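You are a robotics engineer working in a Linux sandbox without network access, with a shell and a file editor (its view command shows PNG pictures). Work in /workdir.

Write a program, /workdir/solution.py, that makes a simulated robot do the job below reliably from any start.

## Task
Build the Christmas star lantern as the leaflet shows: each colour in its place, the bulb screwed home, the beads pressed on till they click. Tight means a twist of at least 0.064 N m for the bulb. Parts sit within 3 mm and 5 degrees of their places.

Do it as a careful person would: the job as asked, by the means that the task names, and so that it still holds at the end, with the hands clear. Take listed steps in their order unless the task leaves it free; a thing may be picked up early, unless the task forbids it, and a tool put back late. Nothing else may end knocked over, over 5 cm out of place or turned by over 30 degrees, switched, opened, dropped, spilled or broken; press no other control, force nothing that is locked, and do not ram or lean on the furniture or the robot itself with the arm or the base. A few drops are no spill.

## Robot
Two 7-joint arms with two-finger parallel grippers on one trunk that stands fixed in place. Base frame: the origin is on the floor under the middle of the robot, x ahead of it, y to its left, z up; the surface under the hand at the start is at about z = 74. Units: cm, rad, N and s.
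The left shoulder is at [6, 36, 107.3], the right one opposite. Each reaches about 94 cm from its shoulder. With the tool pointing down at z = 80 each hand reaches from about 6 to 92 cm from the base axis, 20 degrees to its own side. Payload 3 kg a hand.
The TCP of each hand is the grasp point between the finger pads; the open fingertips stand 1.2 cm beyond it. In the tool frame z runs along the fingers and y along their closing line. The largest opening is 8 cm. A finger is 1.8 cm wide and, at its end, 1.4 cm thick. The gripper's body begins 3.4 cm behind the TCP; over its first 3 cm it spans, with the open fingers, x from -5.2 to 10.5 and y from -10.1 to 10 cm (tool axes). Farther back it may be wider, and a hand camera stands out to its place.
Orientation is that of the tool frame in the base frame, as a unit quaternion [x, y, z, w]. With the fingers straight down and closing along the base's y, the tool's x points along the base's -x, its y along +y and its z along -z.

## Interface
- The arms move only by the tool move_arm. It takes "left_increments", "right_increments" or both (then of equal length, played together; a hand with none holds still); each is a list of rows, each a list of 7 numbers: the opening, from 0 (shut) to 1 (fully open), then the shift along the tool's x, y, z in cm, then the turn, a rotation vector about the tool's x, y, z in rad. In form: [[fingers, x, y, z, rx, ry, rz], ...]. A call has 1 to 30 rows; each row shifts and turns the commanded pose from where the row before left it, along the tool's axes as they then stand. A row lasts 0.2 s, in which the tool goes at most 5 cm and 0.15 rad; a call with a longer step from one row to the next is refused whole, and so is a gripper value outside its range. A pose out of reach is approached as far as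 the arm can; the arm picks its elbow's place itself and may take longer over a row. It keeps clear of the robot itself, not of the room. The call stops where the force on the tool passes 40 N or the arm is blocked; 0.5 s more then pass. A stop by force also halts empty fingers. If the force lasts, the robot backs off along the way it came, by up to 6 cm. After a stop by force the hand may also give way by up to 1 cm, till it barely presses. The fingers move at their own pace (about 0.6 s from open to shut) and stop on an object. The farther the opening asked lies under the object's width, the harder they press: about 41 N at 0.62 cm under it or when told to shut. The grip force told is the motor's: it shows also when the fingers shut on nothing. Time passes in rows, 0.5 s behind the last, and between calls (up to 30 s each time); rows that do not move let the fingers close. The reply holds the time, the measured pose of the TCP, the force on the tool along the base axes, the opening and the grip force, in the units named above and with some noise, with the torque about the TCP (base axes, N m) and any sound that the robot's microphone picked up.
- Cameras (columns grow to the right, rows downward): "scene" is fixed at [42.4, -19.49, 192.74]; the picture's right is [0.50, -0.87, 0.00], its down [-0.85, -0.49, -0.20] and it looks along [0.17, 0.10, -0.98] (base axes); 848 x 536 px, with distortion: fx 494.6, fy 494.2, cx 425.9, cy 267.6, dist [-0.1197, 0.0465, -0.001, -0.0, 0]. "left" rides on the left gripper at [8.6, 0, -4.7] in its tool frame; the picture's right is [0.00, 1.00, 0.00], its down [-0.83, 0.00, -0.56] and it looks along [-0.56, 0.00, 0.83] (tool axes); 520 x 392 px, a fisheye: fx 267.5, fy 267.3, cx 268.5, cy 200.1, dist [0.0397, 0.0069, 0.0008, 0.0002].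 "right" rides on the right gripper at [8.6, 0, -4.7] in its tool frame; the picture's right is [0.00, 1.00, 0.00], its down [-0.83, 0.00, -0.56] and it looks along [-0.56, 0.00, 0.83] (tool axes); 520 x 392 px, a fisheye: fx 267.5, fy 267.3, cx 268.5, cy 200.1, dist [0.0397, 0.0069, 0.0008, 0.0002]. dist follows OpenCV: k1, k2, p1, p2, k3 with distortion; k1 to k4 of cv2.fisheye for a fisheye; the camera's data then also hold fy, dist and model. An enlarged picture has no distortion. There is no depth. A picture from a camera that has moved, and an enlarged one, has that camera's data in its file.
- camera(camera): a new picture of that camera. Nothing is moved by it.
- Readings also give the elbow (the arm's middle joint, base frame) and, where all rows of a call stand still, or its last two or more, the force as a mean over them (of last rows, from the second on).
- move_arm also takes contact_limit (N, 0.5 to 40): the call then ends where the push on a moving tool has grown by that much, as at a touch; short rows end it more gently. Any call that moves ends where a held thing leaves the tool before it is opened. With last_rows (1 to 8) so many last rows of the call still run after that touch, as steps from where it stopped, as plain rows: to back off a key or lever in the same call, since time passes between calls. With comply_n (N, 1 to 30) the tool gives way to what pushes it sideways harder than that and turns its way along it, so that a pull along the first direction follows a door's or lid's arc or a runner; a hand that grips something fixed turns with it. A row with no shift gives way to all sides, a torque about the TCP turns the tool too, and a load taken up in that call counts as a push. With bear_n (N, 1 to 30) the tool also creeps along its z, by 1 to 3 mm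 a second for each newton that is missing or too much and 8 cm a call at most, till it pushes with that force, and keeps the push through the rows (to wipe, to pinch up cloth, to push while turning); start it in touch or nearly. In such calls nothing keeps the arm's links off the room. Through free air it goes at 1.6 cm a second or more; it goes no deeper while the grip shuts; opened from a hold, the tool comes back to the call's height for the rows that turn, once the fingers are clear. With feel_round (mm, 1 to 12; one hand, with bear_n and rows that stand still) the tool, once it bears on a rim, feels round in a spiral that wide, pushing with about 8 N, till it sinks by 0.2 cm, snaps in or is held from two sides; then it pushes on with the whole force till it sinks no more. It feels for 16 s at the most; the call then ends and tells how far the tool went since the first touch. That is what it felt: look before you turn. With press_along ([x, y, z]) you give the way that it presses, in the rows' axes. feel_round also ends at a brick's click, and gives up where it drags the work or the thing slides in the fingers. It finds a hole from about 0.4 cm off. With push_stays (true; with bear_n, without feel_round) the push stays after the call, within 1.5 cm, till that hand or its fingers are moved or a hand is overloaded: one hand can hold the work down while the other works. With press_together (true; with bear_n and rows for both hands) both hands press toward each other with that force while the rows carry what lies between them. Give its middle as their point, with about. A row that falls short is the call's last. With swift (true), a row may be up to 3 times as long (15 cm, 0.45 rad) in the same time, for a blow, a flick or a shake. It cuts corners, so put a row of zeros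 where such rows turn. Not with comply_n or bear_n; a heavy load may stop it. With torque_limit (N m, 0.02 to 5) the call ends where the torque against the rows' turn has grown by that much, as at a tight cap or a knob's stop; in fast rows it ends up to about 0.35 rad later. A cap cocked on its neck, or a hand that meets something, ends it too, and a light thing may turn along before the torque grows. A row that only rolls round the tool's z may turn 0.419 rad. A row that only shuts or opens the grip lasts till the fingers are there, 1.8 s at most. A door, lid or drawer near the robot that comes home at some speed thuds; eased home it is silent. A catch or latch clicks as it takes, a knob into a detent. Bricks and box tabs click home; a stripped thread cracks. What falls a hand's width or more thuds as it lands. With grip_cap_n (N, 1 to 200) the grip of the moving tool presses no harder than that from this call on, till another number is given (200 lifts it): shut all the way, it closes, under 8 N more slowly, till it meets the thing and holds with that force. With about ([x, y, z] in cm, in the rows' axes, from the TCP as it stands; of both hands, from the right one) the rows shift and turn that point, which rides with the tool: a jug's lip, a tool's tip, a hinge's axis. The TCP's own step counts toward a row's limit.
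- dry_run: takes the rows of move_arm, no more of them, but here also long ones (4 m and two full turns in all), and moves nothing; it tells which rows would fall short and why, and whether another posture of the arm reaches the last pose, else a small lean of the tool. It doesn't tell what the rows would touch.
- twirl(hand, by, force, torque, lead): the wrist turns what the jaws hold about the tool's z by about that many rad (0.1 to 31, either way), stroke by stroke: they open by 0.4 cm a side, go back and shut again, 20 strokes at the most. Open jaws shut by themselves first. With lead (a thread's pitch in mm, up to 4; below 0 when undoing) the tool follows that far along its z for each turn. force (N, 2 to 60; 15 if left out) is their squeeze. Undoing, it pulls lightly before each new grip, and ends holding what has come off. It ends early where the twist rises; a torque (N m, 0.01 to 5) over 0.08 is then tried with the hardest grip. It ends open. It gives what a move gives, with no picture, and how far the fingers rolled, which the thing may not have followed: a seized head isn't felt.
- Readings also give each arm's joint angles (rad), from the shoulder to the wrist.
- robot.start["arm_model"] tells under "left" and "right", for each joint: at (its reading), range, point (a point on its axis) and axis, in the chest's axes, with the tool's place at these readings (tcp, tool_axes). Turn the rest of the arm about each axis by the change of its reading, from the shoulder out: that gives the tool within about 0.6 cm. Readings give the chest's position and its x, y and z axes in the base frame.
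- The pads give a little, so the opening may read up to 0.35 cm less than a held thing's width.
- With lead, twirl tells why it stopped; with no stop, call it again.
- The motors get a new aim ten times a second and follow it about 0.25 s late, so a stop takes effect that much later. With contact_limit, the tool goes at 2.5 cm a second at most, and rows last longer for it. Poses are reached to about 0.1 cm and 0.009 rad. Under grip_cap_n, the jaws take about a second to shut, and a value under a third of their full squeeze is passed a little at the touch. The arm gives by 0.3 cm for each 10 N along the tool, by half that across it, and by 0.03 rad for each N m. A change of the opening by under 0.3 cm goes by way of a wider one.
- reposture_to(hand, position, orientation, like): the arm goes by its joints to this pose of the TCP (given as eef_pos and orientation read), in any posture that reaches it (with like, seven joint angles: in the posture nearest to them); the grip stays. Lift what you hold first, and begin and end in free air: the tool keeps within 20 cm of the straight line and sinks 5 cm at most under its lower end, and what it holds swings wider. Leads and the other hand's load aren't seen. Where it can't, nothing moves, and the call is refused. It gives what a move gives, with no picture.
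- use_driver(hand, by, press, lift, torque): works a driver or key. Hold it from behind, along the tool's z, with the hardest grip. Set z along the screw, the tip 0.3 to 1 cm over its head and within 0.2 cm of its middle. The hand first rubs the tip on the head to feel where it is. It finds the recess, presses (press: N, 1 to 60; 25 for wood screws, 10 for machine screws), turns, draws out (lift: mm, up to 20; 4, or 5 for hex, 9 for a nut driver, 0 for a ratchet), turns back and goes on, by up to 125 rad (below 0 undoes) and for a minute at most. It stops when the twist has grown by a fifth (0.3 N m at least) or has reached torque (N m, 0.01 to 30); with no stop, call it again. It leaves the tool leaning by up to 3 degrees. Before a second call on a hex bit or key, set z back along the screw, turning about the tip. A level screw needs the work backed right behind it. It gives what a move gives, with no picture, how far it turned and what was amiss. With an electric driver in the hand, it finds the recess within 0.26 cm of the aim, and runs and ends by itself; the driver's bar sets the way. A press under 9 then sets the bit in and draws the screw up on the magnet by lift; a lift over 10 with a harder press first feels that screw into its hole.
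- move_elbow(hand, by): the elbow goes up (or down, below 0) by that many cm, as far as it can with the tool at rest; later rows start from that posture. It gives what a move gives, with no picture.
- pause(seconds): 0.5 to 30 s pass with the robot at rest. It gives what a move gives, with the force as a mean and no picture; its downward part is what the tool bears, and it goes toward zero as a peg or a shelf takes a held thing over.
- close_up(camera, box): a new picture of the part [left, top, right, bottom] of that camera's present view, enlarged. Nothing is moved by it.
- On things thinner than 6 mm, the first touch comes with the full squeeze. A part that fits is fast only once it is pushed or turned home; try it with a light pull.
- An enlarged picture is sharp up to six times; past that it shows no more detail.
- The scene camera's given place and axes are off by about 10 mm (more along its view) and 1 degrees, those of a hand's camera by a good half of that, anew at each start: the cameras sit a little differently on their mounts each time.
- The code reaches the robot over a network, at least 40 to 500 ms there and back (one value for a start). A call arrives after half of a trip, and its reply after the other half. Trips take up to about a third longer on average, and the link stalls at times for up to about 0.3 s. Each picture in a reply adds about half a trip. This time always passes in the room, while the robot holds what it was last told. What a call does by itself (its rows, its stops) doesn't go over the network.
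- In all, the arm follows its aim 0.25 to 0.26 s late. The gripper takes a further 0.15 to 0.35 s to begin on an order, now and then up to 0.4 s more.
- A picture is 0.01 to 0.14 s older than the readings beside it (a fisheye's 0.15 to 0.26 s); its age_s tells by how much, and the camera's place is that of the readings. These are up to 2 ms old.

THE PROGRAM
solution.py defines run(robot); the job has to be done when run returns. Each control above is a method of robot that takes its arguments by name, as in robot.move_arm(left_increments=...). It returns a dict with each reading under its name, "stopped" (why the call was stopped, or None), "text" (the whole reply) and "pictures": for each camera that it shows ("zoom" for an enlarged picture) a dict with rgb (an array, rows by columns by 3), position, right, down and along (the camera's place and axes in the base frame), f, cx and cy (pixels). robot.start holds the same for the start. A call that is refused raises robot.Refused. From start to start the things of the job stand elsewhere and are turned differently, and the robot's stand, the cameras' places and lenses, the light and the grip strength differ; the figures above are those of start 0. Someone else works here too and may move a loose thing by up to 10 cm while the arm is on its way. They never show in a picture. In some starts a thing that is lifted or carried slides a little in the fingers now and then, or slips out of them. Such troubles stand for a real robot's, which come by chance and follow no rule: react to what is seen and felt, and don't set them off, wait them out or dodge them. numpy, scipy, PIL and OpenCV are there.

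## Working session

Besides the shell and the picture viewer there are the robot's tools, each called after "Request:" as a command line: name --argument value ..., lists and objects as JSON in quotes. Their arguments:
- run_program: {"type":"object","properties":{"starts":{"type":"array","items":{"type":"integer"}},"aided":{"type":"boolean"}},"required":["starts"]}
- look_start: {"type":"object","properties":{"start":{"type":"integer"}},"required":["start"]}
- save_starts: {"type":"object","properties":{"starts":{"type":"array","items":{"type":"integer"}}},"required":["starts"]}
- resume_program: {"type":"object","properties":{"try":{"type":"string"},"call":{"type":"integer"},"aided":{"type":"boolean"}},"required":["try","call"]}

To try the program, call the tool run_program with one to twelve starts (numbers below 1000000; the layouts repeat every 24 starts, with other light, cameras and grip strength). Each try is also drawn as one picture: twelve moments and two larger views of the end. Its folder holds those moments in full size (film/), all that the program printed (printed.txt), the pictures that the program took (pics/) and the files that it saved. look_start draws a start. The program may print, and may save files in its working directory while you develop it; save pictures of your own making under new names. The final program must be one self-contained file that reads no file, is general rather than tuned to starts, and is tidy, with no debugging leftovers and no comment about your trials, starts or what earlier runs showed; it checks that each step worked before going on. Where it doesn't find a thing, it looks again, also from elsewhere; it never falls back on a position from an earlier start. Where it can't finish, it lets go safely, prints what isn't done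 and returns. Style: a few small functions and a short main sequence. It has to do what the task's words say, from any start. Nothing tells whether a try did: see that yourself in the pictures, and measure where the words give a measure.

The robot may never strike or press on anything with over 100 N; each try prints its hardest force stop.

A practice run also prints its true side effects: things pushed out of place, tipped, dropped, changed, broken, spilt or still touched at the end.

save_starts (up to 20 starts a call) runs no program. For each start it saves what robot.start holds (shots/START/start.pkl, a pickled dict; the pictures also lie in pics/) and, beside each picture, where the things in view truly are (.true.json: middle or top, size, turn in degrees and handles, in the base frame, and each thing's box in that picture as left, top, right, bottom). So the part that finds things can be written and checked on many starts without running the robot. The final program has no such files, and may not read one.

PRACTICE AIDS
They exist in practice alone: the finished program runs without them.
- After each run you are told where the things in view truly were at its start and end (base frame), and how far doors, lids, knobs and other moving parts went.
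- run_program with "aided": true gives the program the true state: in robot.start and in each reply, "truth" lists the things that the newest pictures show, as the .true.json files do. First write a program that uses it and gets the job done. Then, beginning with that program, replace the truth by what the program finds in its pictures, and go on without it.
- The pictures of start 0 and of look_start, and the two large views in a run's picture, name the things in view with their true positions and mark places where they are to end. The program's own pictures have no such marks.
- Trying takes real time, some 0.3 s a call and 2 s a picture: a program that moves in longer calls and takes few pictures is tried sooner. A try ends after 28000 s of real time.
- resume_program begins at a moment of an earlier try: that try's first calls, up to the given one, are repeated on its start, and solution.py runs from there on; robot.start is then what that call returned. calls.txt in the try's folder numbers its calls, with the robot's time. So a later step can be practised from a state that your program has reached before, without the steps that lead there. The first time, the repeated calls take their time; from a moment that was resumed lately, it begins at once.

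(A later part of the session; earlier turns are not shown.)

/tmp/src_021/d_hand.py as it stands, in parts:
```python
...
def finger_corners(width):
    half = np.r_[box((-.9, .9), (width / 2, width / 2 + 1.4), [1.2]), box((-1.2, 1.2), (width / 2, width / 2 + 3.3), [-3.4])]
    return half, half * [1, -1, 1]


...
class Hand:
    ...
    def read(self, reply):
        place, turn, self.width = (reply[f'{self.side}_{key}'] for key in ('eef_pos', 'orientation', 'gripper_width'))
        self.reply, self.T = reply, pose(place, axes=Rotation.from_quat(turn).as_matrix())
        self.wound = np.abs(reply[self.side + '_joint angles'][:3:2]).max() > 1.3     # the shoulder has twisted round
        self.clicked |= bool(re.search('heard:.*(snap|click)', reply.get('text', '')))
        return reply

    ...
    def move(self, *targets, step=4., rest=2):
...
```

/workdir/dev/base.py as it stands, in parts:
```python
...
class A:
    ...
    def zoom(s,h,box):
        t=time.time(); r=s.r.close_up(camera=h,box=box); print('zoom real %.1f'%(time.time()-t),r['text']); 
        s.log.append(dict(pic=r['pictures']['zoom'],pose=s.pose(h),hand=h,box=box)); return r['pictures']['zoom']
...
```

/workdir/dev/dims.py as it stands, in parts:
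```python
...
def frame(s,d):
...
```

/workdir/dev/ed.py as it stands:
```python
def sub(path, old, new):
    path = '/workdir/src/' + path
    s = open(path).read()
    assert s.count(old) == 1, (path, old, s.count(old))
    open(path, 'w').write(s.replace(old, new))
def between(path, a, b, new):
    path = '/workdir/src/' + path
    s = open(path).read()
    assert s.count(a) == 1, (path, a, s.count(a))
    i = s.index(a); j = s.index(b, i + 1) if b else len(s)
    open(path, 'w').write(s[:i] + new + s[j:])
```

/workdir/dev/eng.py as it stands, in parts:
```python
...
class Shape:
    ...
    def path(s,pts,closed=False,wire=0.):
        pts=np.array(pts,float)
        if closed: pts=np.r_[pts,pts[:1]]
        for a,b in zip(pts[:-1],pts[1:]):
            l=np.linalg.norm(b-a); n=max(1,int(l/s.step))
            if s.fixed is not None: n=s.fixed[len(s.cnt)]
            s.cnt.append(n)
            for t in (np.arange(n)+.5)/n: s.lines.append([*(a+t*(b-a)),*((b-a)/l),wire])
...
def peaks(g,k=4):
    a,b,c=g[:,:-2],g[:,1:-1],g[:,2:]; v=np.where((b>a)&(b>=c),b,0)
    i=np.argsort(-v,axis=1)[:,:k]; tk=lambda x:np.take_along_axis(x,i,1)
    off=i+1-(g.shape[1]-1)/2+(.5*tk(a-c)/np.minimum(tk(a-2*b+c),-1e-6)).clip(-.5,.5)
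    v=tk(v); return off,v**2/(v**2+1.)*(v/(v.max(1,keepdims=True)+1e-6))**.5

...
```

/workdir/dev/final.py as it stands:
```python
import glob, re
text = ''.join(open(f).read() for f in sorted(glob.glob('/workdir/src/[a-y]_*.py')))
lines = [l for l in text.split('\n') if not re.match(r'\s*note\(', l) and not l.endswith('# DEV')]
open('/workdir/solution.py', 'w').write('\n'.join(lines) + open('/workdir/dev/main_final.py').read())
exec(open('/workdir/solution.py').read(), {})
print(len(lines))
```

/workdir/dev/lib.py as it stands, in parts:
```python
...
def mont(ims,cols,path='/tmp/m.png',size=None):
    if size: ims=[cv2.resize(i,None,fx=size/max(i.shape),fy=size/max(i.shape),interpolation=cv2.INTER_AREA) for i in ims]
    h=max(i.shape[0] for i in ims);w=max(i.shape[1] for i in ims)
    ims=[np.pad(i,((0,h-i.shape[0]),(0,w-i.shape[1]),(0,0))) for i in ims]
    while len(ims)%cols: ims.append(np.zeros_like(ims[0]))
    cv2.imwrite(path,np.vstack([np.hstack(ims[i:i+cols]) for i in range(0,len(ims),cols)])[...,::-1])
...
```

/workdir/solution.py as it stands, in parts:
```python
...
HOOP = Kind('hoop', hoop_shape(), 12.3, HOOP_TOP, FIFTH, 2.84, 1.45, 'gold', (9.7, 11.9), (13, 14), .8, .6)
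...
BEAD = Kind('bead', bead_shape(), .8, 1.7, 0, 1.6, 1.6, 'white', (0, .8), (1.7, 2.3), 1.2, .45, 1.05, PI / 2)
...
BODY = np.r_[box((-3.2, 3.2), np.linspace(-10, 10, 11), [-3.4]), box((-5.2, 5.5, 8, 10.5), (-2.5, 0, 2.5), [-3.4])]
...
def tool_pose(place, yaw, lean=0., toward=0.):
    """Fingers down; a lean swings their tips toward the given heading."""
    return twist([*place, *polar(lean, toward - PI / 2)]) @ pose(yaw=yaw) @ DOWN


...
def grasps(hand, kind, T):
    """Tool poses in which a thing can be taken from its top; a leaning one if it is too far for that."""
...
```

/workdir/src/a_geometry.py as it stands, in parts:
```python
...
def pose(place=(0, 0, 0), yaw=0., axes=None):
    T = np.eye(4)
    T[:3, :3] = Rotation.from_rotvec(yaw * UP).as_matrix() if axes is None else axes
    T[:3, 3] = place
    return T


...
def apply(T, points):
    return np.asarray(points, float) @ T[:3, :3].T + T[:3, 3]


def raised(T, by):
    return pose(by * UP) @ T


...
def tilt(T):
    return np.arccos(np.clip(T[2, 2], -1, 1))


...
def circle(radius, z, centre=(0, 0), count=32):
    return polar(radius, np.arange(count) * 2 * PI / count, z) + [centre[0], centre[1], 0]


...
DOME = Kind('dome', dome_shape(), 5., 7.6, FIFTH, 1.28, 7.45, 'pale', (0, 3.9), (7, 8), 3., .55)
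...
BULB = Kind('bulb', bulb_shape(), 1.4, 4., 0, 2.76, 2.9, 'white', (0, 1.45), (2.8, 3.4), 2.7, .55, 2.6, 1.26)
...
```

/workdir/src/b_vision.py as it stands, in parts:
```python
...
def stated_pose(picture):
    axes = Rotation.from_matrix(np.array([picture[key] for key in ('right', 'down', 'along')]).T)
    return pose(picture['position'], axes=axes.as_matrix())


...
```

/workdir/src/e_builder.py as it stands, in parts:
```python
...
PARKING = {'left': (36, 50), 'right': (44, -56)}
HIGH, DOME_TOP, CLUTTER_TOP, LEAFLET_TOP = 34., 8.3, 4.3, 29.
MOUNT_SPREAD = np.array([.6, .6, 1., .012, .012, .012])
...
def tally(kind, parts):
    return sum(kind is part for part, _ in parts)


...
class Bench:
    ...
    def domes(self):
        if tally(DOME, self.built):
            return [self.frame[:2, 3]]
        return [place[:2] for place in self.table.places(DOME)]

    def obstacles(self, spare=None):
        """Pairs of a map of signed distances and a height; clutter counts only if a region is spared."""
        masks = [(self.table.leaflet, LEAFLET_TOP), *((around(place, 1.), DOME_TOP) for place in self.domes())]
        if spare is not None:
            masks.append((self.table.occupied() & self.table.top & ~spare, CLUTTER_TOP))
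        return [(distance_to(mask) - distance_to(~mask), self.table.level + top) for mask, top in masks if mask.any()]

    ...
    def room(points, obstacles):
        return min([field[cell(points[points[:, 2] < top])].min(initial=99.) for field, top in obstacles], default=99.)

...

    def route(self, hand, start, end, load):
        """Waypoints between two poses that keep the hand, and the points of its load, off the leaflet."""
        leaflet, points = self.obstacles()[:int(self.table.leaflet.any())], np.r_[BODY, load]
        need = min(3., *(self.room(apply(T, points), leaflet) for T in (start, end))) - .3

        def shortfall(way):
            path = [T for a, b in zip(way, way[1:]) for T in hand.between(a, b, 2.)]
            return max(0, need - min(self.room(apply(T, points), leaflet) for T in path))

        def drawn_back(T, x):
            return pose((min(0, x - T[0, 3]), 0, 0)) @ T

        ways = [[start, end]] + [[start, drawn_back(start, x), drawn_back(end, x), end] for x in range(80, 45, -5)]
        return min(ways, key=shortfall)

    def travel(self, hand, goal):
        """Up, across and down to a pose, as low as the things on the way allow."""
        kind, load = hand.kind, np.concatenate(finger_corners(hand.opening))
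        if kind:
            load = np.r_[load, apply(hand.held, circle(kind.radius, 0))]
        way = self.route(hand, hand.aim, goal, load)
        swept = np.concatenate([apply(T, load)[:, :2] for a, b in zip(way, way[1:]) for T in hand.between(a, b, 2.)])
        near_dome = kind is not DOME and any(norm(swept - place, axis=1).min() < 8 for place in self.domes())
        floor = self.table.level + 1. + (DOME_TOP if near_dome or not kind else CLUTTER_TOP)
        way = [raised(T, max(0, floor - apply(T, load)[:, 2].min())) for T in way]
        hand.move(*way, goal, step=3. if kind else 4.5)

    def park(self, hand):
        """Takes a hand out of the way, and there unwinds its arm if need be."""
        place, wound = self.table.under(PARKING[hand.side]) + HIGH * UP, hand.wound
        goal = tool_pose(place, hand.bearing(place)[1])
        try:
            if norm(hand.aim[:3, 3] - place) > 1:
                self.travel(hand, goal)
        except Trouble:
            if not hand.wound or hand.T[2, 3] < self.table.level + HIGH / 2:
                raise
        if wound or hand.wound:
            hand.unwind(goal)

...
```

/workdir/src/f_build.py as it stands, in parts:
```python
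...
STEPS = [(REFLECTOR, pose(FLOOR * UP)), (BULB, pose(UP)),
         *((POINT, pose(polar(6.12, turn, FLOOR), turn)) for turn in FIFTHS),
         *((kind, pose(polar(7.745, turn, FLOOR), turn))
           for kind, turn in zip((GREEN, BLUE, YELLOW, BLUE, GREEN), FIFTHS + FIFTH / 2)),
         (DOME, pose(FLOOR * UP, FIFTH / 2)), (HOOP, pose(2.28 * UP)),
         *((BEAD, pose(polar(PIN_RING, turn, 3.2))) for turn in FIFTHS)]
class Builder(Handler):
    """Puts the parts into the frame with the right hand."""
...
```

```bash
cd /workdir && cp -r src /tmp/src_026 && python3 - <<'E'
exec(open('/workdir/dev/ed.py').read())
sub('e_builder.py','HIGH, DOME_TOP, CLUTTER_TOP, LEAFLET_TOP = 34., 8.3, 4.3, 29.','HIGH, LEAFLET_TOP, DOME_TOP, BULB_TOP, CLUTTER_TOP = 34., 29., 8.3, 5.1, 4.3')
between('e_builder.py','    def travel(self, hand, goal):','    def park(self, hand):','''    def safe_height(self, kind, swept):
        """How high a load must pass over the swept points to clear what stands there, even if it tips a little."""
        if kind is None:
            return DOME_TOP + 1
        tall = [(place, DOME_TOP) for place in self.domes() if kind is not DOME]
        tall += [(self.frame[:2, 3], BULB_TOP)] * tally(BULB, self.built)
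        passed = [top for place, top in tall if norm(swept[:, :2] - place, axis=1).min() < 8]
        return max([CLUTTER_TOP, *passed]) + .9 + .15 * kind.radius

    def travel(self, hand, goal):
        """Up, across and down to a pose, as low as the things on the way allow."""
        def swept(way):
            return np.concatenate([apply(T, load) for T in hand.along(way)])

        kind, load = hand.kind, np.concatenate(finger_corners(hand.opening))
        if kind:
            load = np.r_[load, apply(hand.held, circle(kind.radius, 0))]
        way = self.route(hand, hand.aim, goal, load)
        floor = self.table.level + self.safe_height(kind, swept(way))
        way = [raised(T, max(0, floor - apply(T, load)[:, 2].min())) for T in way]
        dip = max(0, floor - swept(way)[:, 2].min())
        hand.move(*(raised(T, dip) for T in way), goal, step=3. if kind else 4.5)

''')
sub('e_builder.py','''            path = [T for a, b in zip(way, way[1:]) for T in hand.between(a, b, 2.)]
            return max(0, need - min(self.room(apply(T, points), leaflet) for T in path))
''','''            return max(0, need - min(self.room(apply(T, points), leaflet) for T in hand.along(way)))
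''')
E
grep -n "def play" src/*.py
```

```text
src/d_hand.py:70:    def play(self, steps, **options):
```

```bash
cd /workdir && python3 - <<'E'
exec(open('/workdir/dev/ed.py').read())
sub('d_hand.py','''    def play(self, steps, **options):''','''    def along(self, way):
        return [T for start, end in zip(way, way[1:]) for T in self.between(start, end, 2.)]

    def play(self, steps, **options):''')
E
python3 - <<'E'
exec(open('/workdir/dev/lib.py').read())
st=pickle.load(open('/workdir/shots/12/start.pkl','rb'))
class R: start=st
b=Builder(R); h=b.right
def tool(n):
    j=json.load(open(f'/workdir/runs/026_start156/pics/{n}_zoom.json'))
    return stated_pose(j)@inv(h.camera)
A=tool(281);B=tool(287)
G=raised(A,-5); h.held=inv(G)@pose((G[0,3],G[1,3],74)); h.kind=BLUE; h.aim=G; h.opening=0
b.frame=pose((67.6,-30.1,74)); b.built+=STEPS[:8]
def mv(*t,step):
    for T in h.along([G,*t])[::3]:
        L=T@h.held; print(L[:3,3],'%.2f'%tilt(L),'%.2f'%(apply(L,circle(5.9,0))[:,2].min()-74))
h.move=mv
b.travel(h,B)
E
```

```text
[82.655 -7.477 75.77 ] 0.00 1.77
[82.655 -7.477 81.081] 0.00 7.08
[ 80.397 -10.067  82.864] 0.08 8.37
[ 77.101 -13.946  82.911] 0.20 7.77
[ 73.915 -17.852  82.975] 0.28 7.33
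[ 70.825 -21.82   83.034] 0.34 7.04
[ 67.804 -25.877  83.069] 0.38 6.90
[ 64.812 -30.039  83.07 ] 0.38 6.91
[ 61.809 -34.311  83.039] 0.35 7.05
[ 58.754 -38.682  82.984] 0.28 7.34
[ 55.615 -43.13   82.923] 0.20 7.78
[ 52.372 -47.623  82.879] 0.09 8.38
[ 50.149 -50.625  81.239] 0.00 7.22
[ 50.149 -50.625  76.35 ] 0.00 2.33
```

```bash
cd /workdir && python3 - <<'E'
exec(open('/workdir/dev/ed.py').read())
between('e_builder.py','    def safe_height(self, kind, swept):','    def park(self, hand):','''    def peaks(self, kind, points):
        """How high the dome or the bulb stands near each of the points."""
        tall = [(place, DOME_TOP) for place in self.domes() if kind is not DOME]
        tall += [(self.frame[:2, 3], BULB_TOP) for part, _ in self.built if part is BULB]
        return np.max([top * (norm(points[:, :2] - place, axis=1) < 8) for place, top in tall], axis=0, initial=0)

    def travel(self, hand, goal):
        """Up, across and down to a pose, as low as the things on the way allow, with room for the load to tip."""
        kind, points = hand.kind, np.concatenate([BODY, *finger_corners(hand.opening)])
        base, least = self.table.level + .9, DOME_TOP
        if kind:
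            points = np.r_[points, apply(hand.held, circle(kind.radius, 0))]
            base, least = base + .15 * kind.radius, CLUTTER_TOP
        way = self.route(hand, hand.aim, goal, points)
        way = [raised(T, max(0, base + least - apply(T, points)[:, 2].min())) for T in way]
        swept = np.concatenate([apply(T, points) for T in hand.along(way)])
        lift = (base + np.maximum(least, self.peaks(kind, swept)) - swept[:, 2]).max(initial=0)
        hand.move(*(raised(T, lift) for T in way), goal, step=3. if kind else 4.5)

''')
sub('e_builder.py','''    def route(self, hand, start, end, load):
        """Waypoints between two poses that keep the hand, and the points of its load, off the leaflet."""
        leaflet, points = self.obstacles()[:int(self.table.leaflet.any())], np.r_[BODY, load]
''','''    def route(self, hand, start, end, points):
        """Waypoints between two poses that keep the points of the hand and its load off the leaflet."""
        leaflet = self.obstacles()[:int(self.table.leaflet.any())]
''')
E
python3 - <<'E'
exec(open('/workdir/dev/lib.py').read())
st=pickle.load(open('/workdir/shots/12/start.pkl','rb'))
class R: start=st
b=Builder(R); h=b.right
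def tool(n):
    j=json.load(open(f'/workdir/runs/026_start156/pics/{n}_zoom.json'))
    return stated_pose(j)@inv(h.camera)
def mv(*t,step):
    for T in t: print('  wp',T[:3,3])
h.move=mv
print('empty, no frame'); b.travel(h,tool_pose((48,-30,108),0)); b.travel(h,tool_pose((48,-30,80),0))
A=tool(281);B=tool(287)
G=raised(A,-5); h.held=inv(G)@pose((G[0,3],G[1,3],74)); h.kind=BLUE; h.aim=G; h.opening=0
b.frame=pose((67.6,-30.1,74)); b.built+=STEPS[:8]
print('leaning pane'); b.travel(h,B)
b.built+=STEPS[8:13]
for kind,start,goal in ((HOOP,(73,-62),(67.6,-30.1)),(BEAD,(45,-30),(78.9,-30.1)),(BEAD,(45,-30),(56.3,-30.1)),(DOME,(73,-62),(67.6,-30.1))):
    T=pose((*start,74)); g=grasps(h,kind,T)[0]; h.kind=kind; h.held=inv(g)@T; h.aim=g
    print(kind.name); b.travel(h,pose((*goal,79.2))@inv(h.held))
E
grep -rn "route(" dev/*.py src/*.py | grep -v "def " | head; python3 dev/final.py; awk 'length>130' solution.py | wc -l
```

```text
empty, no frame
  wp [ 40.19 -32.86 102.86]
  wp [ 48. -30. 108.]
  wp [ 48. -30. 108.]
  wp [ 40.19 -32.86 102.86]
  wp [ 48.  -30.   84.4]
  wp [ 48. -30.  80.]
leaning pane
  wp [82.655 -7.477 85.839]
  wp [ 50.141 -50.623  85.856]
  wp [ 50.141 -50.623  79.337]
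hoop
  wp [ 83.271 -65.337  86.495]
  wp [ 77.871 -33.437  86.495]
  wp [ 77.871 -33.437  80.65 ]
bead
  wp [ 45.   -30.    84.92]
  wp [ 78.9  -30.1   84.92]
  wp [ 78.9 -30.1  80.8]
bead
  wp [ 45.   -30.    80.92]
  wp [ 56.3  -30.1   80.92]
  wp [ 56.3 -30.1  80.8]
dome
  wp [ 73.  -62.   88.2]
  wp [ 67.6 -30.1  88.2]
  wp [ 67.6  -30.1   86.65]
src/e_builder.py:120:        way = self.route(hand, hand.aim, goal, points)
1453
1
```

```bash
cd /workdir && awk 'length>125 {print FILENAME": "FNR": "length}' src/[a-y]_*.py; awk 'length>130' solution.py
```

```text
src/e_builder.py: 164: 126
src/e_builder.py: 239: 127
src/f_build.py: 27: 128
src/f_build.py: 50: 127
src/f_build.py: 56: 131
src/f_build.py: 125: 127
src/f_build.py: 132: 130
        options = [(cost + self.cost(hand, goal @ inv(held), gape, there), held, goal) for cost, held in takings for goal in goals]
```

```bash
cd /workdir && python3 - <<'E'
exec(open('/workdir/dev/ed.py').read())
sub('f_build.py','''        options = [(cost + self.cost(hand, goal @ inv(held), gape, there), held, goal) for cost, held in takings for goal in goals]
''','''        options = [(cost + self.cost(hand, goal @ inv(held), gape, there), held, goal)
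                   for cost, held in takings for goal in goals]
''')
E
python3 dev/final.py && python3 -m py_compile solution.py && cp solution.py /tmp/final_027.py
```

```text
1454
```

Request:
run_program --starts '[180,159,160,161,162,163]'

```text
start 180: the program ran to its end; ended at 1039 s after 530 calls; force stops 1, the hardest at 40 N; side effects: none; picture: runs/027_start180/film.png
truly, at the start (base frame, cm): lantern frame middle [69.1, -30.1, 76.1], turned -92.0 degrees; star point middle [51.4, -48.4, 75.4], turned -106.0 degrees; fan pane middle [83.4, 10.9, 75.4], turned 85.0 degrees; star point middle [51.6, -56.8, 75.4], turned -84.0 degrees; fan pane middle [60.6, -5.9, 75.4], turned 124.0 degrees; star point middle [52.1, -64.2, 75.4], turned -91.0 degrees; fan pane middle [71.6, -7.5, 75.4], turned -92.0 degrees; star point middle [52.7, -72.8, 75.4], turned 133.0 degrees; fan pane middle [82.6, -7.7, 75.4], turned -161.0 degrees; star point middle [51.4, 19.9, 75.4], turned 50.0 degrees; fan pane middle [71.5, 9.0, 75.4], turned -78.0 degrees; shell dome middle [75.7, -64.5, 77.7], turned -99.0 degrees; reflector middle [62.8, 9.6, 74.7], turned -68.0 degrees; hoop middle [74.2, -61.9, 74.4], turned -73.0 degrees; bulb middle [61.5, 21.2, 76.0], turned 28.0 degrees; bead middle [48.9, 1.1, 74.8], turned 110.0 degrees
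truly, at the end (base frame, cm): lantern frame middle [68.6, -30.8, 76.1], turned -94.0 degrees; star point middle [69.7, -24.0, 76.0], turned -22.0 degrees; fan pane middle [73.8, -26.4, 76.0], turned -57.0 degrees; star point middle [60.9, -34.5, 76.0], turned 122.0 degrees; fan pane middle [64.3, -38.2, 76.0], turned 159.0 degrees; star point middle [61.5, -26.2, 76.0], turned 51.0 degrees; fan pane middle [59.1, -30.2, 76.0], turned 86.0 degrees; star point middle [74.3, -31.2, 76.0], turned -94.0 degrees; fan pane middle [65.1, -23.0, 76.0], turned 14.0 degrees; star point middle [68.8, -37.7, 76.0], turned -166.0 degrees; fan pane middle [73.0, -35.9, 76.0], turned -130.0 degrees; shell dome middle [66.9, -31.2, 78.3], turned -22.0 degrees; reflector middle [67.0, -30.8, 75.2], turned -81.0 degrees; hoop middle [67.0, -30.8, 76.7], turned -22.0 degrees; bulb middle [67.0, -30.7, 77.0], turned -16.0 degrees; bead middle [57.5, -36.8, 78.0], turned 68.0 degrees
The lantern is built.

start 159: the program ran to its end; ended at 1274 s after 587 calls; force stops 0; side effects: none; picture: runs/027_start159/film.png
truly, at the start (base frame, cm): lantern frame middle [64.0, -15.0, 76.1], turned -90.0 degrees; star point middle [45.0, -32.9, 75.4], turned 16.0 degrees; fan pane middle [74.2, 22.0, 75.4], turned -93.0 degrees; star point middle [48.7, -40.7, 75.4], turned -93.0 degrees; fan pane middle [55.7, 4.9, 75.4], turned -83.0 degrees; star point middle [48.7, -49.3, 75.4], turned -91.0 degrees; fan pane middle [63.9, 10.2, 75.4], turned -85.0 degrees; star point middle [47.2, -57.7, 75.4], turned -140.0 degrees; fan pane middle [76.8, 7.5, 75.4], turned -129.0 degrees; star point middle [46.1, 16.4, 75.4], turned -61.0 degrees; fan pane middle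 [60.7, 25.8, 75.4], turned -178.0 degrees; shell dome middle [66.2, -50.3, 77.7], turned -48.0 degrees; reflector middle [90.1, 15.7, 74.7], turned 92.0 degrees; hoop middle [67.6, -48.7, 74.4], turned -85.0 degrees; bulb middle [64.2, 36.1, 76.0], turned 35.0 degrees; bead middle [80.8, 20.5, 74.8], turned 101.0 degrees
truly, at the end (base frame, cm): lantern frame middle [58.8, -21.5, 76.1], turned -91.0 degrees; star point middle [59.4, -28.6, 76.0], turned -163.0 degrees; fan pane middle [63.6, -26.3, 76.0], turned -127.0 degrees; star point middle [51.3, -25.6, 76.0], turned 125.0 degrees; fan pane middle [55.0, -14.0, 76.0], turned 18.0 degrees; star point middle [51.5, -17.3, 76.0], turned 53.0 degrees; fan pane middle [49.4, -21.4, 76.0], turned 90.0 degrees; star point middle [59.6, -14.7, 76.0], turned -20.0 degrees; fan pane middle [54.7, -29.0, 76.0], turned 161.0 degrees; star point middle [64.4, -21.6, 76.0], turned -91.0 degrees; fan pane middle [63.9, -17.0, 76.0], turned -55.0 degrees; shell dome middle [57.1, -21.9, 78.3], turned -19.0 degrees; hoop middle [57.3, -21.6, 76.7], turned -91.0 degrees; bead middle [60.9, -10.8, 78.0], turned 77.0 degrees; bead middle [48.2, -14.7, 78.0], turned -25.0 degrees; bead middle [60.6, -32.3, 78.0], turned -9.0 degrees
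Mishap: the frame is no longer where it was.
The lantern is built.

start 160: the program ran to its end; ended at 1167 s after 541 calls; force stops 0; side effects: none; picture: runs/027_start160/film.png
truly, at the start (base frame, cm): lantern frame middle [59.4, -19.0, 76.1], turned -87.0 degrees; star point middle [47.9, -37.5, 75.4], turned -146.0 degrees; fan pane middle [84.0, 23.9, 75.4], turned 152.0 degrees; star point middle [49.1, -46.0, 75.4], turned -95.0 degrees; fan pane middle [55.2, 1.8, 75.4], turned -92.0 degrees; star point middle [48.9, -57.2, 75.4], turned -85.0 degrees; fan pane middle [65.2, 1.3, 75.4], turned 95.0 degrees; star point middle [46.7, -71.6, 75.4], turned 178.0 degrees; fan pane middle [86.4, 5.9, 75.4], turned 88.0 degrees; star point middle [48.5, 31.3, 75.4], turned -12.0 degrees; fan pane middle [67.6, 23.3, 75.4], turned -78.0 degrees; shell dome middle [71.5, -54.1, 77.7], turned -87.0 degrees; reflector middle [49.5, 12.3, 74.7], turned -87.0 degrees; hoop middle [68.5, -52.1, 74.4], turned -78.0 degrees; bulb middle [73.7, 2.7, 76.0], turned 36.0 degrees; bead middle [57.7, 30.7, 74.8], turned -117.0 degrees
truly, at the end (base frame, cm): lantern frame middle [59.8, -18.8, 76.1], turned -86.0 degrees; star point middle [60.2, -12.0, 76.0], turned -14.0 degrees; fan pane middle [65.0, -23.1, 76.0], turned -122.0 degrees; star point middle [65.6, -18.5, 76.0], turned -86.0 degrees; fan pane middle [56.2, -26.6, 76.0], turned 166.0 degrees; star point middle [52.8, -23.6, 76.0], turned 129.0 degrees; fan pane middle [50.4, -19.5, 76.0], turned 93.0 degrees; star point middle [60.9, -25.6, 76.0], turned -158.0 degrees; fan pane middle [55.4, -11.5, 76.0], turned 22.0 degrees; star point middle [52.2, -15.1, 76.0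], turned 58.0 degrees; fan pane middle [64.4, -13.9, 76.0], turned -51.0 degrees; shell dome middle [58.2, -19.4, 78.3], turned -15.0 degrees; hoop middle [58.3, -19.0, 76.7], turned -86.0 degrees; bead middle [61.1, -8.0, 78.0], turned 149.0 degrees; bead middle [69.5, -18.2, 78.0], turned 136.0 degrees; bead middle [48.7, -12.9, 78.0], turned 165.0 degrees
The lantern is built.

start 161: the program ran to its end; ended at 1005 s after 459 calls; force stops 0; side effects: none; picture: runs/027_start161/film.png
truly, at the start (base frame, cm): lantern frame middle [66.1, -26.3, 76.1], turned -89.0 degrees; star point middle [45.9, -37.7, 75.4], turned 92.0 degrees; fan pane middle [80.6, 17.7, 75.4], turned 44.0 degrees; star point middle [50.3, -47.8, 75.4], turned -76.0 degrees; fan pane middle [62.8, 0.5, 75.4], turned -112.0 degrees; star point middle [50.5, -60.0, 75.4], turned -70.0 degrees; fan pane middle [87.1, -0.1, 75.4], turned 151.0 degrees; star point middle [50.7, -68.9, 75.4], turned 112.0 degrees; fan pane middle [72.9, -4.7, 75.4], turned -77.0 degrees; star point middle [51.0, -3.9, 75.4], turned -63.0 degrees; fan pane middle [56.9, 26.4, 75.4], turned 121.0 degrees; shell dome middle [67.8, -55.3, 77.7], turned -67.0 degrees; reflector middle [69.3, 14.8, 74.7], turned -61.0 degrees; hoop middle [70.7, -55.9, 74.4], turned -79.0 degrees; bulb middle [46.6, -11.3, 76.0], turned 119.0 degrees; bead middle [44.6, 7.3, 74.8], turned 71.0 degrees
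truly, at the end (base frame, cm): lantern frame middle [65.8, -26.4, 76.1], turned -89.0 degrees; star point middle [71.5, -26.3, 76.0], turned -89.0 degrees; fan pane middle [70.7, -30.9, 76.0], turned -125.0 degrees; star point middle [58.4, -30.7, 76.0], turned 127.0 degrees; fan pane middle [61.7, -18.8, 76.0], turned 19.0 degrees; star point middle [58.4, -22.3, 76.0], turned 55.0 degrees; fan pane middle [56.2, -26.5, 76.0], turned 91.0 degrees; star point middle [66.4, -19.5, 76.0], turned -17.0 degrees; fan pane middle [61.9, -34.1, 76.0], turned 163.0 degrees; star point middle [66.6, -33.2, 76.0], turned -161.0 degrees; fan pane middle [70.5, -21.7, 76.0], turned -53.0 degrees; shell dome middle [63.8, -26.4, 78.3], turned -88.0 degrees; reflector middle [64.2, -26.5, 75.2], turned -89.0 degrees; hoop middle [64.2, -26.4, 76.7], turned -89.0 degrees; bulb middle [64.2, -26.4, 77.0], turned 132.0 degrees; bead middle [67.9, -37.1, 78.0], turned 34.0 degrees
The lantern is built.

start 162: the program ran to its end; ended at 1140 s after 447 calls; force stops 0; side effects: none; picture: runs/027_start162/film.png
truly, at the start (base frame, cm): lantern frame middle [68.4, -19.6, 76.1], turned -93.0 degrees; star point middle [49.3, -38.6, 75.4], turned -101.0 degrees; fan pane middle [76.1, 19.1, 75.4], turned -166.0 degrees; star point middle [49.7, -46.2, 75.4], turned -95.0 degrees; fan pane middle [54.8, 2.1, 75.4], turned -93.0 degrees; star point middle [46.6, -57.3, 75.4], turned -93.0 degrees; fan pane middle [65.6, 6.1, 75.4], turned -79.0 degrees; star point middle [47.4, -69.2, 75.4], turned -105.0 degrees; fan pane middle [77.7, 3.6, 75.4], turned -84.0 degrees; star point middle [46.5, -4.0, 75.4], turned 174.0 degrees; fan pane middle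 [61.2, 23.4, 75.4], turned -122.0 degrees; shell dome middle [68.9, -50.6, 77.7], turned -56.0 degrees; reflector middle [50.7, 28.2, 74.7], turned 160.0 degrees; hoop middle [69.2, -54.4, 74.4], turned -77.0 degrees; bulb middle [45.9, 5.8, 76.0], turned 152.0 degrees; bead middle [52.2, 12.3, 74.8], turned 75.0 degrees
truly, at the end (base frame, cm): lantern frame middle [68.4, -20.2, 76.1], turned -96.0 degrees; star point middle [68.4, -27.1, 76.0], turned -167.0 degrees; fan pane middle [72.8, -25.3, 76.0], turned -132.0 degrees; star point middle [60.6, -23.7, 76.0], turned 120.0 degrees; fan pane middle [65.2, -12.4, 76.0], turned 12.0 degrees; star point middle [61.4, -15.4, 76.0], turned 48.0 degrees; fan pane middle [59.0, -19.3, 76.0], turned 84.0 degrees; star point middle [69.8, -13.5, 76.0], turned -24.0 degrees; fan pane middle [63.6, -27.4, 76.0], turned 157.0 degrees; star point middle [74.0, -20.9, 76.0], turned -95.0 degrees; fan pane middle [73.7, -16.2, 76.0], turned -60.0 degrees; shell dome middle [66.3, -20.1, 78.3], turned -96.0 degrees; reflector middle [66.8, -20.1, 75.2], turned 94.0 degrees; hoop middle [66.8, -20.1, 76.7], turned -24.0 degrees; bulb middle [66.8, -20.1, 77.0], turned 138.0 degrees; bead middle [78.1, -21.2, 78.0], turned 5.0 degrees
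The lantern is built.

start 163: the program ran to its end; ended at 868 s after 408 calls; force stops 0; side effects: none; picture: runs/027_start163/film.png
truly, at the start (base frame, cm): lantern frame middle [67.9, -25.6, 76.1], turned -96.0 degrees; star point middle [47.9, -41.9, 75.4], turned -104.0 degrees; fan pane middle [73.8, 20.5, 75.4], turned 1.0 degrees; star point middle [48.0, -51.5, 75.4], turned -101.0 degrees; fan pane middle [57.1, -3.7, 75.4], turned -87.0 degrees; star point middle [48.4, -59.5, 75.4], turned -76.0 degrees; fan pane middle [64.9, -3.8, 75.4], turned -88.0 degrees; star point middle [55.6, -73.9, 75.4], turned 121.0 degrees; fan pane middle [75.9, -3.5, 75.4], turned -104.0 degrees; star point middle [47.4, -10.0, 75.4], turned -88.0 degrees; fan pane middle [70.9, 7.4, 75.4], turned -7.0 degrees; shell dome middle [71.0, -57.9, 77.7], turned -68.0 degrees; reflector middle [58.0, 14.0, 74.7], turned 89.0 degrees; hoop middle [69.6, -54.3, 74.4], turned -84.0 degrees; bulb middle [50.6, -0.1, 76.0], turned 83.0 degrees; bead middle [67.2, 15.0, 74.8], turned -157.0 degrees
truly, at the end (base frame, cm): lantern frame middle [67.6, -25.9, 76.1], turned -96.0 degrees; star point middle [67.6, -32.8, 76.0], turned -169.0 degrees; fan pane middle [73.0, -21.8, 76.0], turned -60.0 degrees; star point middle [59.9, -29.3, 76.0], turned 120.0 degrees; fan pane middle [62.9, -33.0, 76.0], turned 156.0 degrees; star point middle [60.8, -20.9, 76.0], turned 48.0 degrees; fan pane middle [58.2, -25.0, 76.0], turned 84.0 degrees; star point middle [73.3, -26.5, 76.0], turned -96.0 degrees; fan pane middle [64.5, -18.0, 76.0], turned 13.0 degrees; star point middle [68.9, -19.2, 76.0], turned -24.0 degrees; fan pane middle [71.9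, -31.2, 76.0], turned -131.0 degrees; shell dome middle [65.8, -26.2, 78.3], turned -24.0 degrees; hoop middle [66.1, -25.7, 76.7], turned -96.0 degrees; bead middle [77.3, -27.0, 78.0], turned 156.0 degrees; bead middle [56.3, -31.4, 78.0], turned -73.0 degrees; bead middle [57.7, -18.2, 78.0], turned -4.0 degrees
The lantern is built.
```

```bash
cd /workdir; cat runs/027_start180/printed.txt; grep -n -B8 -A32 twirl runs/027_start180/calls.txt | cut -d- -f2- | tr '\n' ';'; echo; grep -v -E "move_arm$|camera$|close_up$|pause$" runs/027_start180/calls.txt; python3 - <<'E'
exec(open('/workdir/dev/lib.py').read())
f=sorted(glob.glob('/workdir/runs/027_start159/pics/*zoom.png'),key=lambda f:int(os.path.basename(f).split('_')[0]))
ims=[]
for x in f[:36]:
    im=cv2.resize(cv2.imread(x)[...,::-1],(200,200),interpolation=cv2.INTER_AREA); cv2.putText(im,os.path.basename(x)[:3],(4,16),0,.5,(255,255,0),1); ims.append(im)
mont(ims,9)
E
```

```text
The lantern is built.
75 153.4 s move_arm;76 153.4 s close_up;77 154.9 s move_arm;78 156.4 s move_arm;79 157.4 s move_arm;80 158.3 s move_arm;81 159.3 s move_arm;82 161.8 s move_arm;83:83 234.1 s twirl;84:84 259.9 s twirl;85 261.0 s move_arm;86 263.1 s move_arm;87 264.1 s move_arm;88 267.6 s move_arm;89 268.7 s move_arm;90 270.1 s move_arm;91 272.4 s move_arm;92 273.4 s move_arm;93 274.5 s move_arm;94 275.6 s move_arm;95 277.0 s move_arm;96 277.0 s close_up;97 280.8 s move_arm;98 282.0 s pause;99 283.1 s move_arm;100 283.2 s camera;101 284.8 s close_up;102 289.7 s move_arm;103 290.8 s pause;104 292.0 s move_arm;105 292.0 s close_up;106 297.1 s move_arm;107 297.1 s close_up;108 298.4 s move_arm;109 300.6 s move_arm;110 301.7 s move_arm;111 306.9 s move_arm;112 308.1 s pause;113 309.2 s move_arm;114 309.3 s close_up;115 310.7 s move_arm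;116 312.3 s move_arm;
83 234.1 s twirl
84 259.9 s twirl
```

View /workdir/runs/027_start180/film.png

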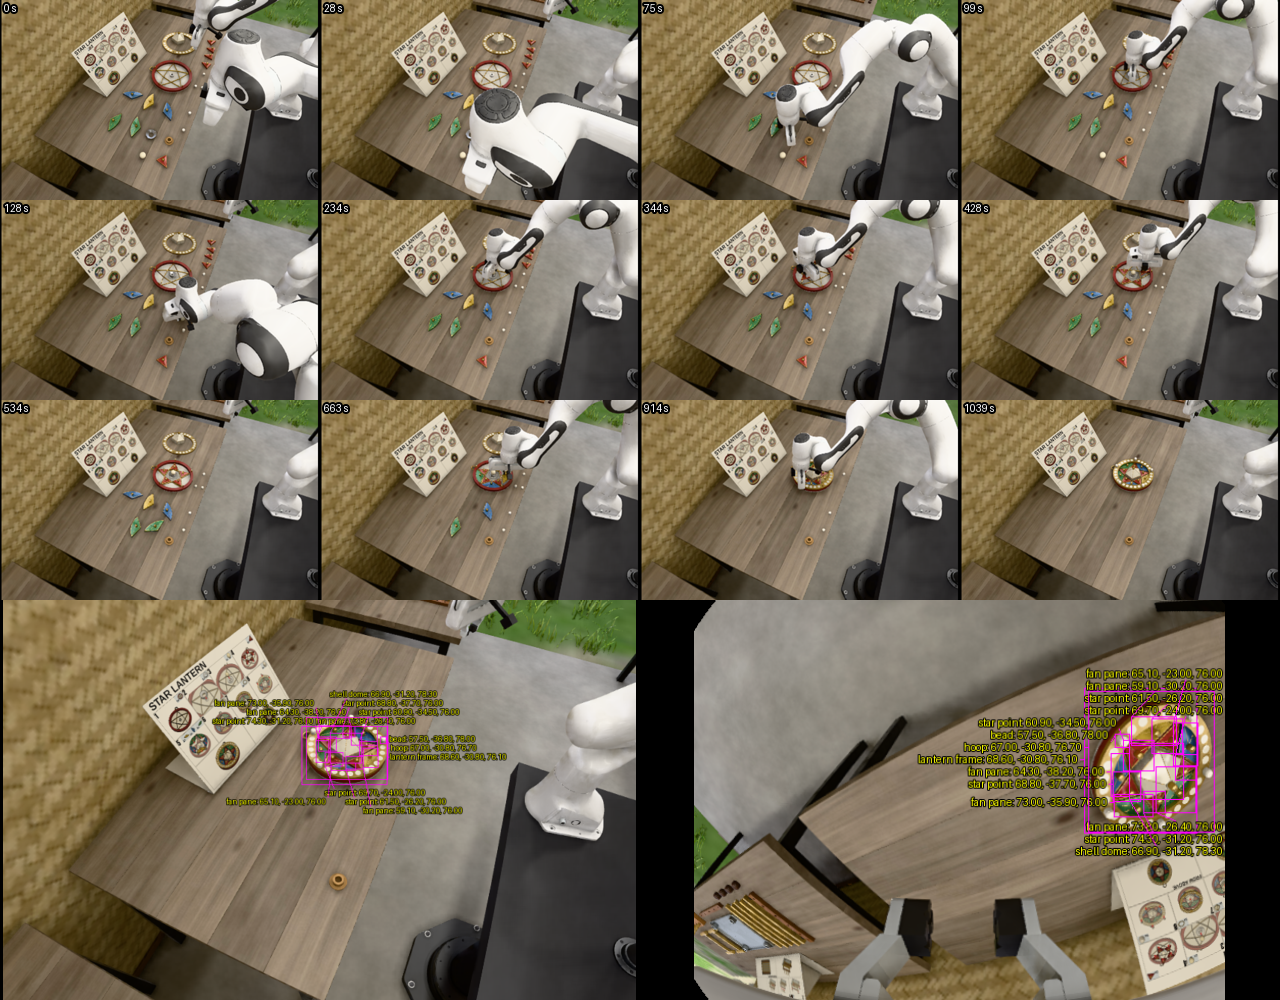

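View /tmp/m.png

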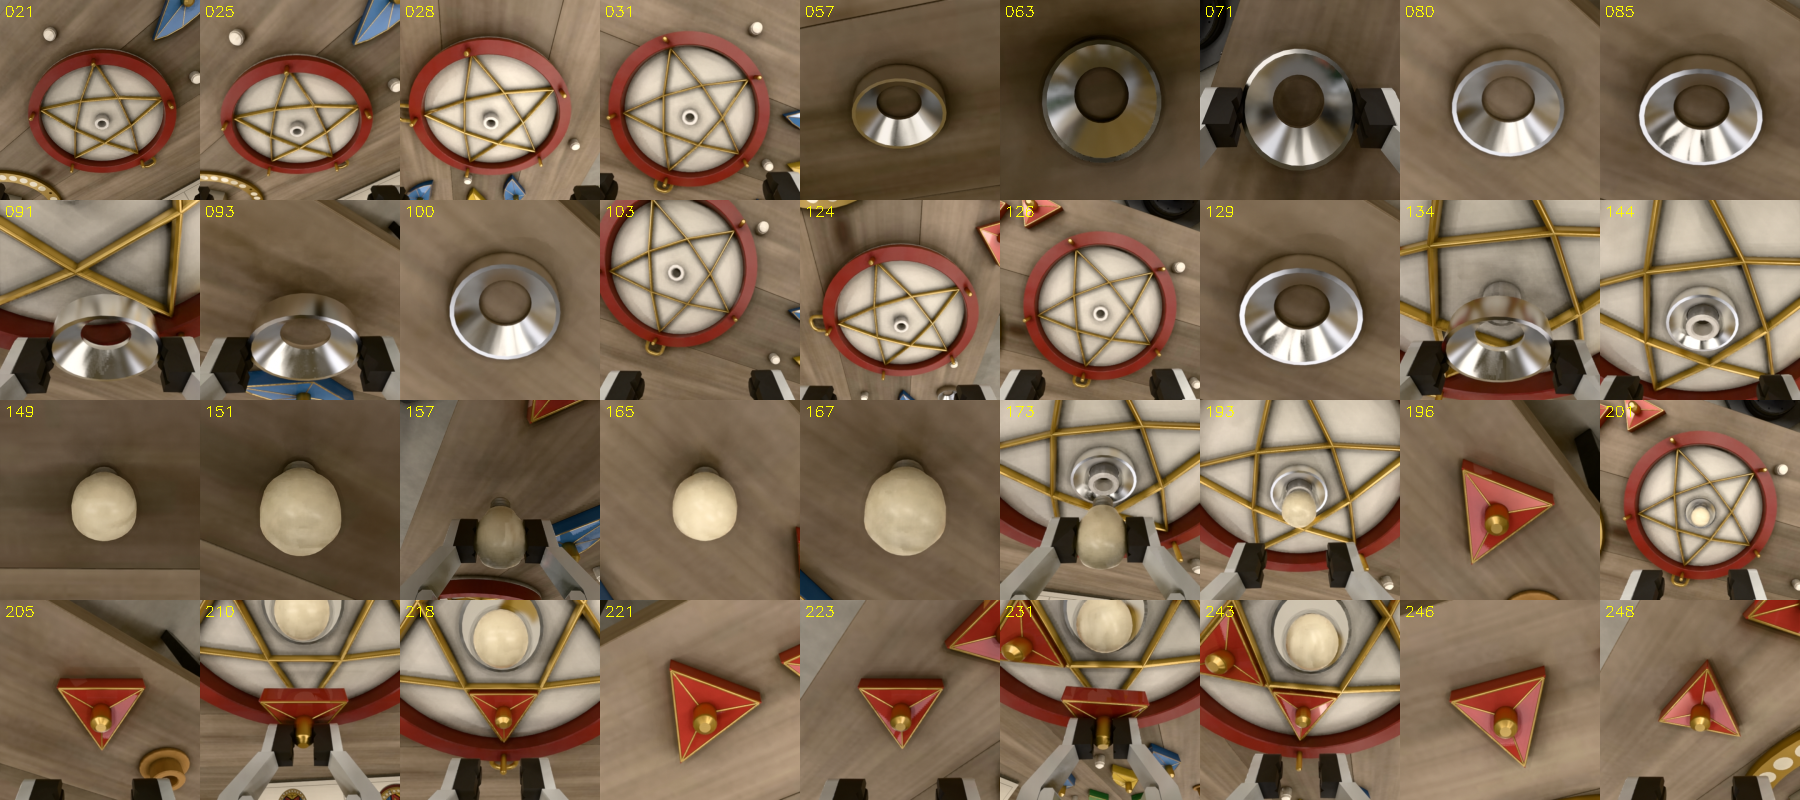

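```bash
cd /workdir && python3 - <<'E'
L=[l.split() for l in open('runs/027_start180/calls.txt')]
t=0;out=''
for n,s,_,k in L:
    s=float(s); 
    if int(n)>95: out+= ('\n%s Z'%n if k=='close_up' else ' C' if k=='camera' else ' p' if k=='pause' else ' %.1f'%(s-t))
    t=s
print(out)
E
cat dev/main_full.py | head -80
```

```text
96 Z 3.8 p 1.1 C
101 Z 4.9 p 1.2
105 Z 5.1
107 Z 1.3 2.2 1.1 5.2 p 1.1
114 Z 1.4 1.6 4.5 1.2 1.3 p 1.1
122 Z 4.1 C
125 Z 4.0 p 1.2
129 Z 1.4 2.1 1.2 4.0 p 1.2
136 Z 1.5 1.6 0.9 p 0.9 1.0 4.5 1.2 1.3
146 Z 4.2 p 1.3 C
151 Z 4.9 p 1.2
155 Z 1.4 2.1 1.2 5.4
160 Z 1.4 1.6 0.9 1.0 4.5 1.2 1.3
168 Z 4.7 p 1.1 C
173 Z 5.7 p 1.1
177 Z 1.3 2.1 1.4 6.6 1.0
183 Z 1.7 1.7 1.0 0.9 4.6 1.1 1.3
191 Z 4.4 p 1.2 C
196 Z 6.2 p 1.2
200 Z 1.3 2.1 1.2 6.8 1.1
206 Z 1.5 p 1.0 1.5 1.0 0.9 1.0 4.3 1.2 1.3
217 Z 3.8 p 1.1 4.1 p 1.2 C
225 Z 9.1
227 Z 1.3 p 1.2 2.1 1.2 6.4
234 Z 5.3 1.2 1.3 4.0 p 1.1 4.3 C
243 Z 5.2 p 1.1
247 Z 1.4 2.1 1.2 4.2
252 Z 1.7 1.6 0.9 5.1 1.2 1.3
259 Z 3.5 C
262 Z 9.2
264 Z 1.3 2.2 1.1 6.7 3.0
270 Z 5.4 1.2 1.3 2.3 C
276 Z 5.7
278 Z 1.3 2.1 1.2 6.0 p 1.1
285 Z 1.7 1.6 0.9 1.0 0.9 5.2 1.0 1.4
294 Z 2.8 C
297 Z 6.2
299 Z 1.3 2.2 1.1 6.4
304 Z 1.6 1.6 5.1 1.2 1.3
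310 Z 4.2 C
313 Z 4.5
315 Z 1.4 2.1 1.2 4.0
320 Z 1.9 1.5 1.0 0.9 1.0 5.1 1.2 1.3 p 1.2
331 Z 4.0 3.9 C
335 Z 5.1 p 1.1
339 Z 1.4 2.2 1.1 3.1
344 Z 5.9 1.1 1.4 4.2 4.1 p 1.2 C
353 Z 4.7
355 Z 1.3 2.1 1.1 4.5
360 Z 1.6 1.6 0.9 1.0 5.1 1.5 1.3
368 Z 3.2 p 1.1 C
373 Z 3.6 p 1.2
377 Z 1.4 2.1 1.2 4.2
382 Z 1.8 1.7 1.0 0.9 4.2 1.1 1.4
390 Z 4.0 p C
394 Z 4.5
396 Z 1.4 p 1.2 1.7 1.7 4.6
403 Z 1.6 1.5 1.0 p 1.0 0.9 1.0 5.6 1.4 1.4
414 Z 3.4 C
417 Z 3.6
419 Z 3.9
421 Z 2.1 2.1 1.2 4.4
426 Z 1.4 1.5 1.0 0.9 1.0 3.9 1.7 2.1 1.3
436 Z 3.5 p 1.1 C
441 Z 4.2
443 Z 1.3 2.1 1.6 3.6
448 Z 1.3 1.6 0.9 p 0.9 1.0 3.6 1.7 1.6 1.4
459 Z 3.5 p 1.2 C
464 Z 4.0 p 1.2
468 Z 1.3 2.2 1.1 2.8 p 1.1
475 Z 1.4 1.5 1.0 0.9 1.0 2.3 2.8 1.7 1.5 1.3
486 Z 3.0 C
489 Z 3.6
491 Z 1.3 2.1 1.2 4.4
496 Z 1.4 1.5 1.0 0.9 3.9 1.8 1.5 1.5
505 Z 3.2 C
508 Z 4.1
510 Z 1.3 p 1.1 2.2 1.1 4.8 p 1.2
519 Z 1.3 1.6 0.9 1.0 0.9 4.0 2.1 1.4 1.4
529 Z 3.6


def run(robot):
    b = Builder(Spy(robot))
    try:
        if b.persist(b.calibrate):
            note('frame', untwist(b.frame), untwist(b.left.mount), untwist(b.right.mount))
            for kind, seat in STEPS:
                dump_state(b)
                note('=====', kind.name)
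                if not b.persist(b.install, kind, seat):
                    break
        b.persist(b.withdraw)
        print('BUILT', len(b.built) - 1, 'of', len(STEPS), DEV['t'])
        if b.frame is not None:
            b.locate_frame()
    except Exception:
        note(traceback.format_exc())
        print(traceback.format_exc()[-300:])
    finish()
```

```bash
cd /workdir && cat > solution.py <<'E'
def run(robot):
    print(robot.start['text'][:900], robot.start['stopped'])
E
```

```text
(no output)
```

Request:
resume_program --try "027_start180" --call 93

```text
start 180: the program ran to its end; ended at 291 s after 0 calls; force stops 0; side effects: parol bulb is still touched; picture: runs/028_start180/film.png
truly, at the start (base frame, cm): lantern frame middle [69.1, -30.1, 76.1], turned -92.0 degrees; star point middle [51.4, -48.4, 75.4], turned -106.0 degrees; fan pane middle [83.4, 10.9, 75.4], turned 85.0 degrees; star point middle [51.6, -56.8, 75.4], turned -84.0 degrees; fan pane middle [60.6, -5.9, 75.4], turned 124.0 degrees; star point middle [52.1, -64.2, 75.4], turned -91.0 degrees; fan pane middle [71.6, -7.5, 75.4], turned -92.0 degrees; star point middle [52.7, -72.8, 75.4], turned 133.0 degrees; fan pane middle [82.6, -7.7, 75.4], turned -161.0 degrees; star point middle [51.4, 19.9, 75.4], turned 50.0 degrees; fan pane middle [71.5, 9.0, 75.4], turned -78.0 degrees; shell dome middle [75.7, -64.5, 77.7], turned -99.0 degrees; reflector middle [62.8, 9.6, 74.7], turned -68.0 degrees; hoop middle [74.2, -61.9, 74.4], turned -73.0 degrees; bulb middle [61.5, 21.2, 76.0], turned 28.0 degrees; bead middle [48.9, 1.1, 74.8], turned 110.0 degrees
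truly, at the end (base frame, cm): lantern frame middle [68.6, -30.5, 76.1], turned -94.0 degrees; star point middle [51.4, -48.4, 75.4], turned -106.0 degrees; fan pane middle [83.4, 10.9, 75.4], turned 85.0 degrees; star point middle [51.6, -56.8, 75.4], turned -84.0 degrees; fan pane middle [60.6, -5.9, 75.4], turned 124.0 degrees; star point middle [52.1, -64.2, 75.4], turned -91.0 degrees; fan pane middle [71.6, -7.5, 75.4], turned -92.0 degrees; star point middle [52.7, -72.8, 75.4], turned 133.0 degrees; fan pane middle [82.6, -7.7, 75.4], turned -161.0 degrees; star point middle [51.4, 19.9, 75.4], turned 50.0 degrees; fan pane middle [71.5, 9.0, 75.4], turned -78.0 degrees; shell dome middle [75.7, -64.5, 77.7], turned -99.0 degrees; reflector middle [67.0, -30.4, 75.2], turned -82.0 degrees; hoop middle [74.2, -61.9, 74.4], turned -73.0 degrees; bulb middle [67.0, -30.4, 77.0], turned -16.0 degrees; bead middle [48.9, 1.1, 74.8], turned 110.0 degrees
t: 291.2
left_eef_pos: [36.15, 49.81, 107.98]
left_orientation: [-0.217, 0.976, 0.0, -0.002]
left_force: [-0.1, -1.4, -0.1]
left_wrist_torque: [0.02, 0.03, 0.01]
left_gripper_width: 3.64
left_gripper_force: 0.0
left_joint angles: [-0.037, -0.742, -0.351, 2.681, -0.253, 1.189, 0.236]
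left_elbow: [-9.42, 38.56, 135.87]
right_eef_pos: [67.09, -30.42, 77.8]
right_orientation: [-0.188, 0.982, -0.003, -0.014]
right_force: [-0.5, -0.4, 0.3]
right_wrist_torque: [0.02, 0.0, -0.02]
right_gripper_width: 2.61
right_gripper_force: 25.1
right_joint angles: [0.014, 0.667, 0.079, 1.925, -0.103, 0.581, -0.216]
right_elbow: [32.06, -35.2, 127.05]
right joints allow a turn about the tool's z of: [2.967, -4.014]
chest position: [0.02, -0.01, 107.3]
chest axes: [[1.0, 0.0, 0.0], [0.0, 1.0, 0.0], [0.0, 0.0, 1.0]]
stopped in row 3 (right hand): the torque grew by the amount asked; the commanded pose is now the stopped in row 3 (right hand): the torque grew by the amount asked; the commanded pose is now the measured one
```

```bash
cd /workdir && cat > solution.py <<'E'
def run(robot):
    print(robot.start['stopped'], robot.start['right_force'], robot.start['text'][-200:])
E
```

```text
(no output)
```

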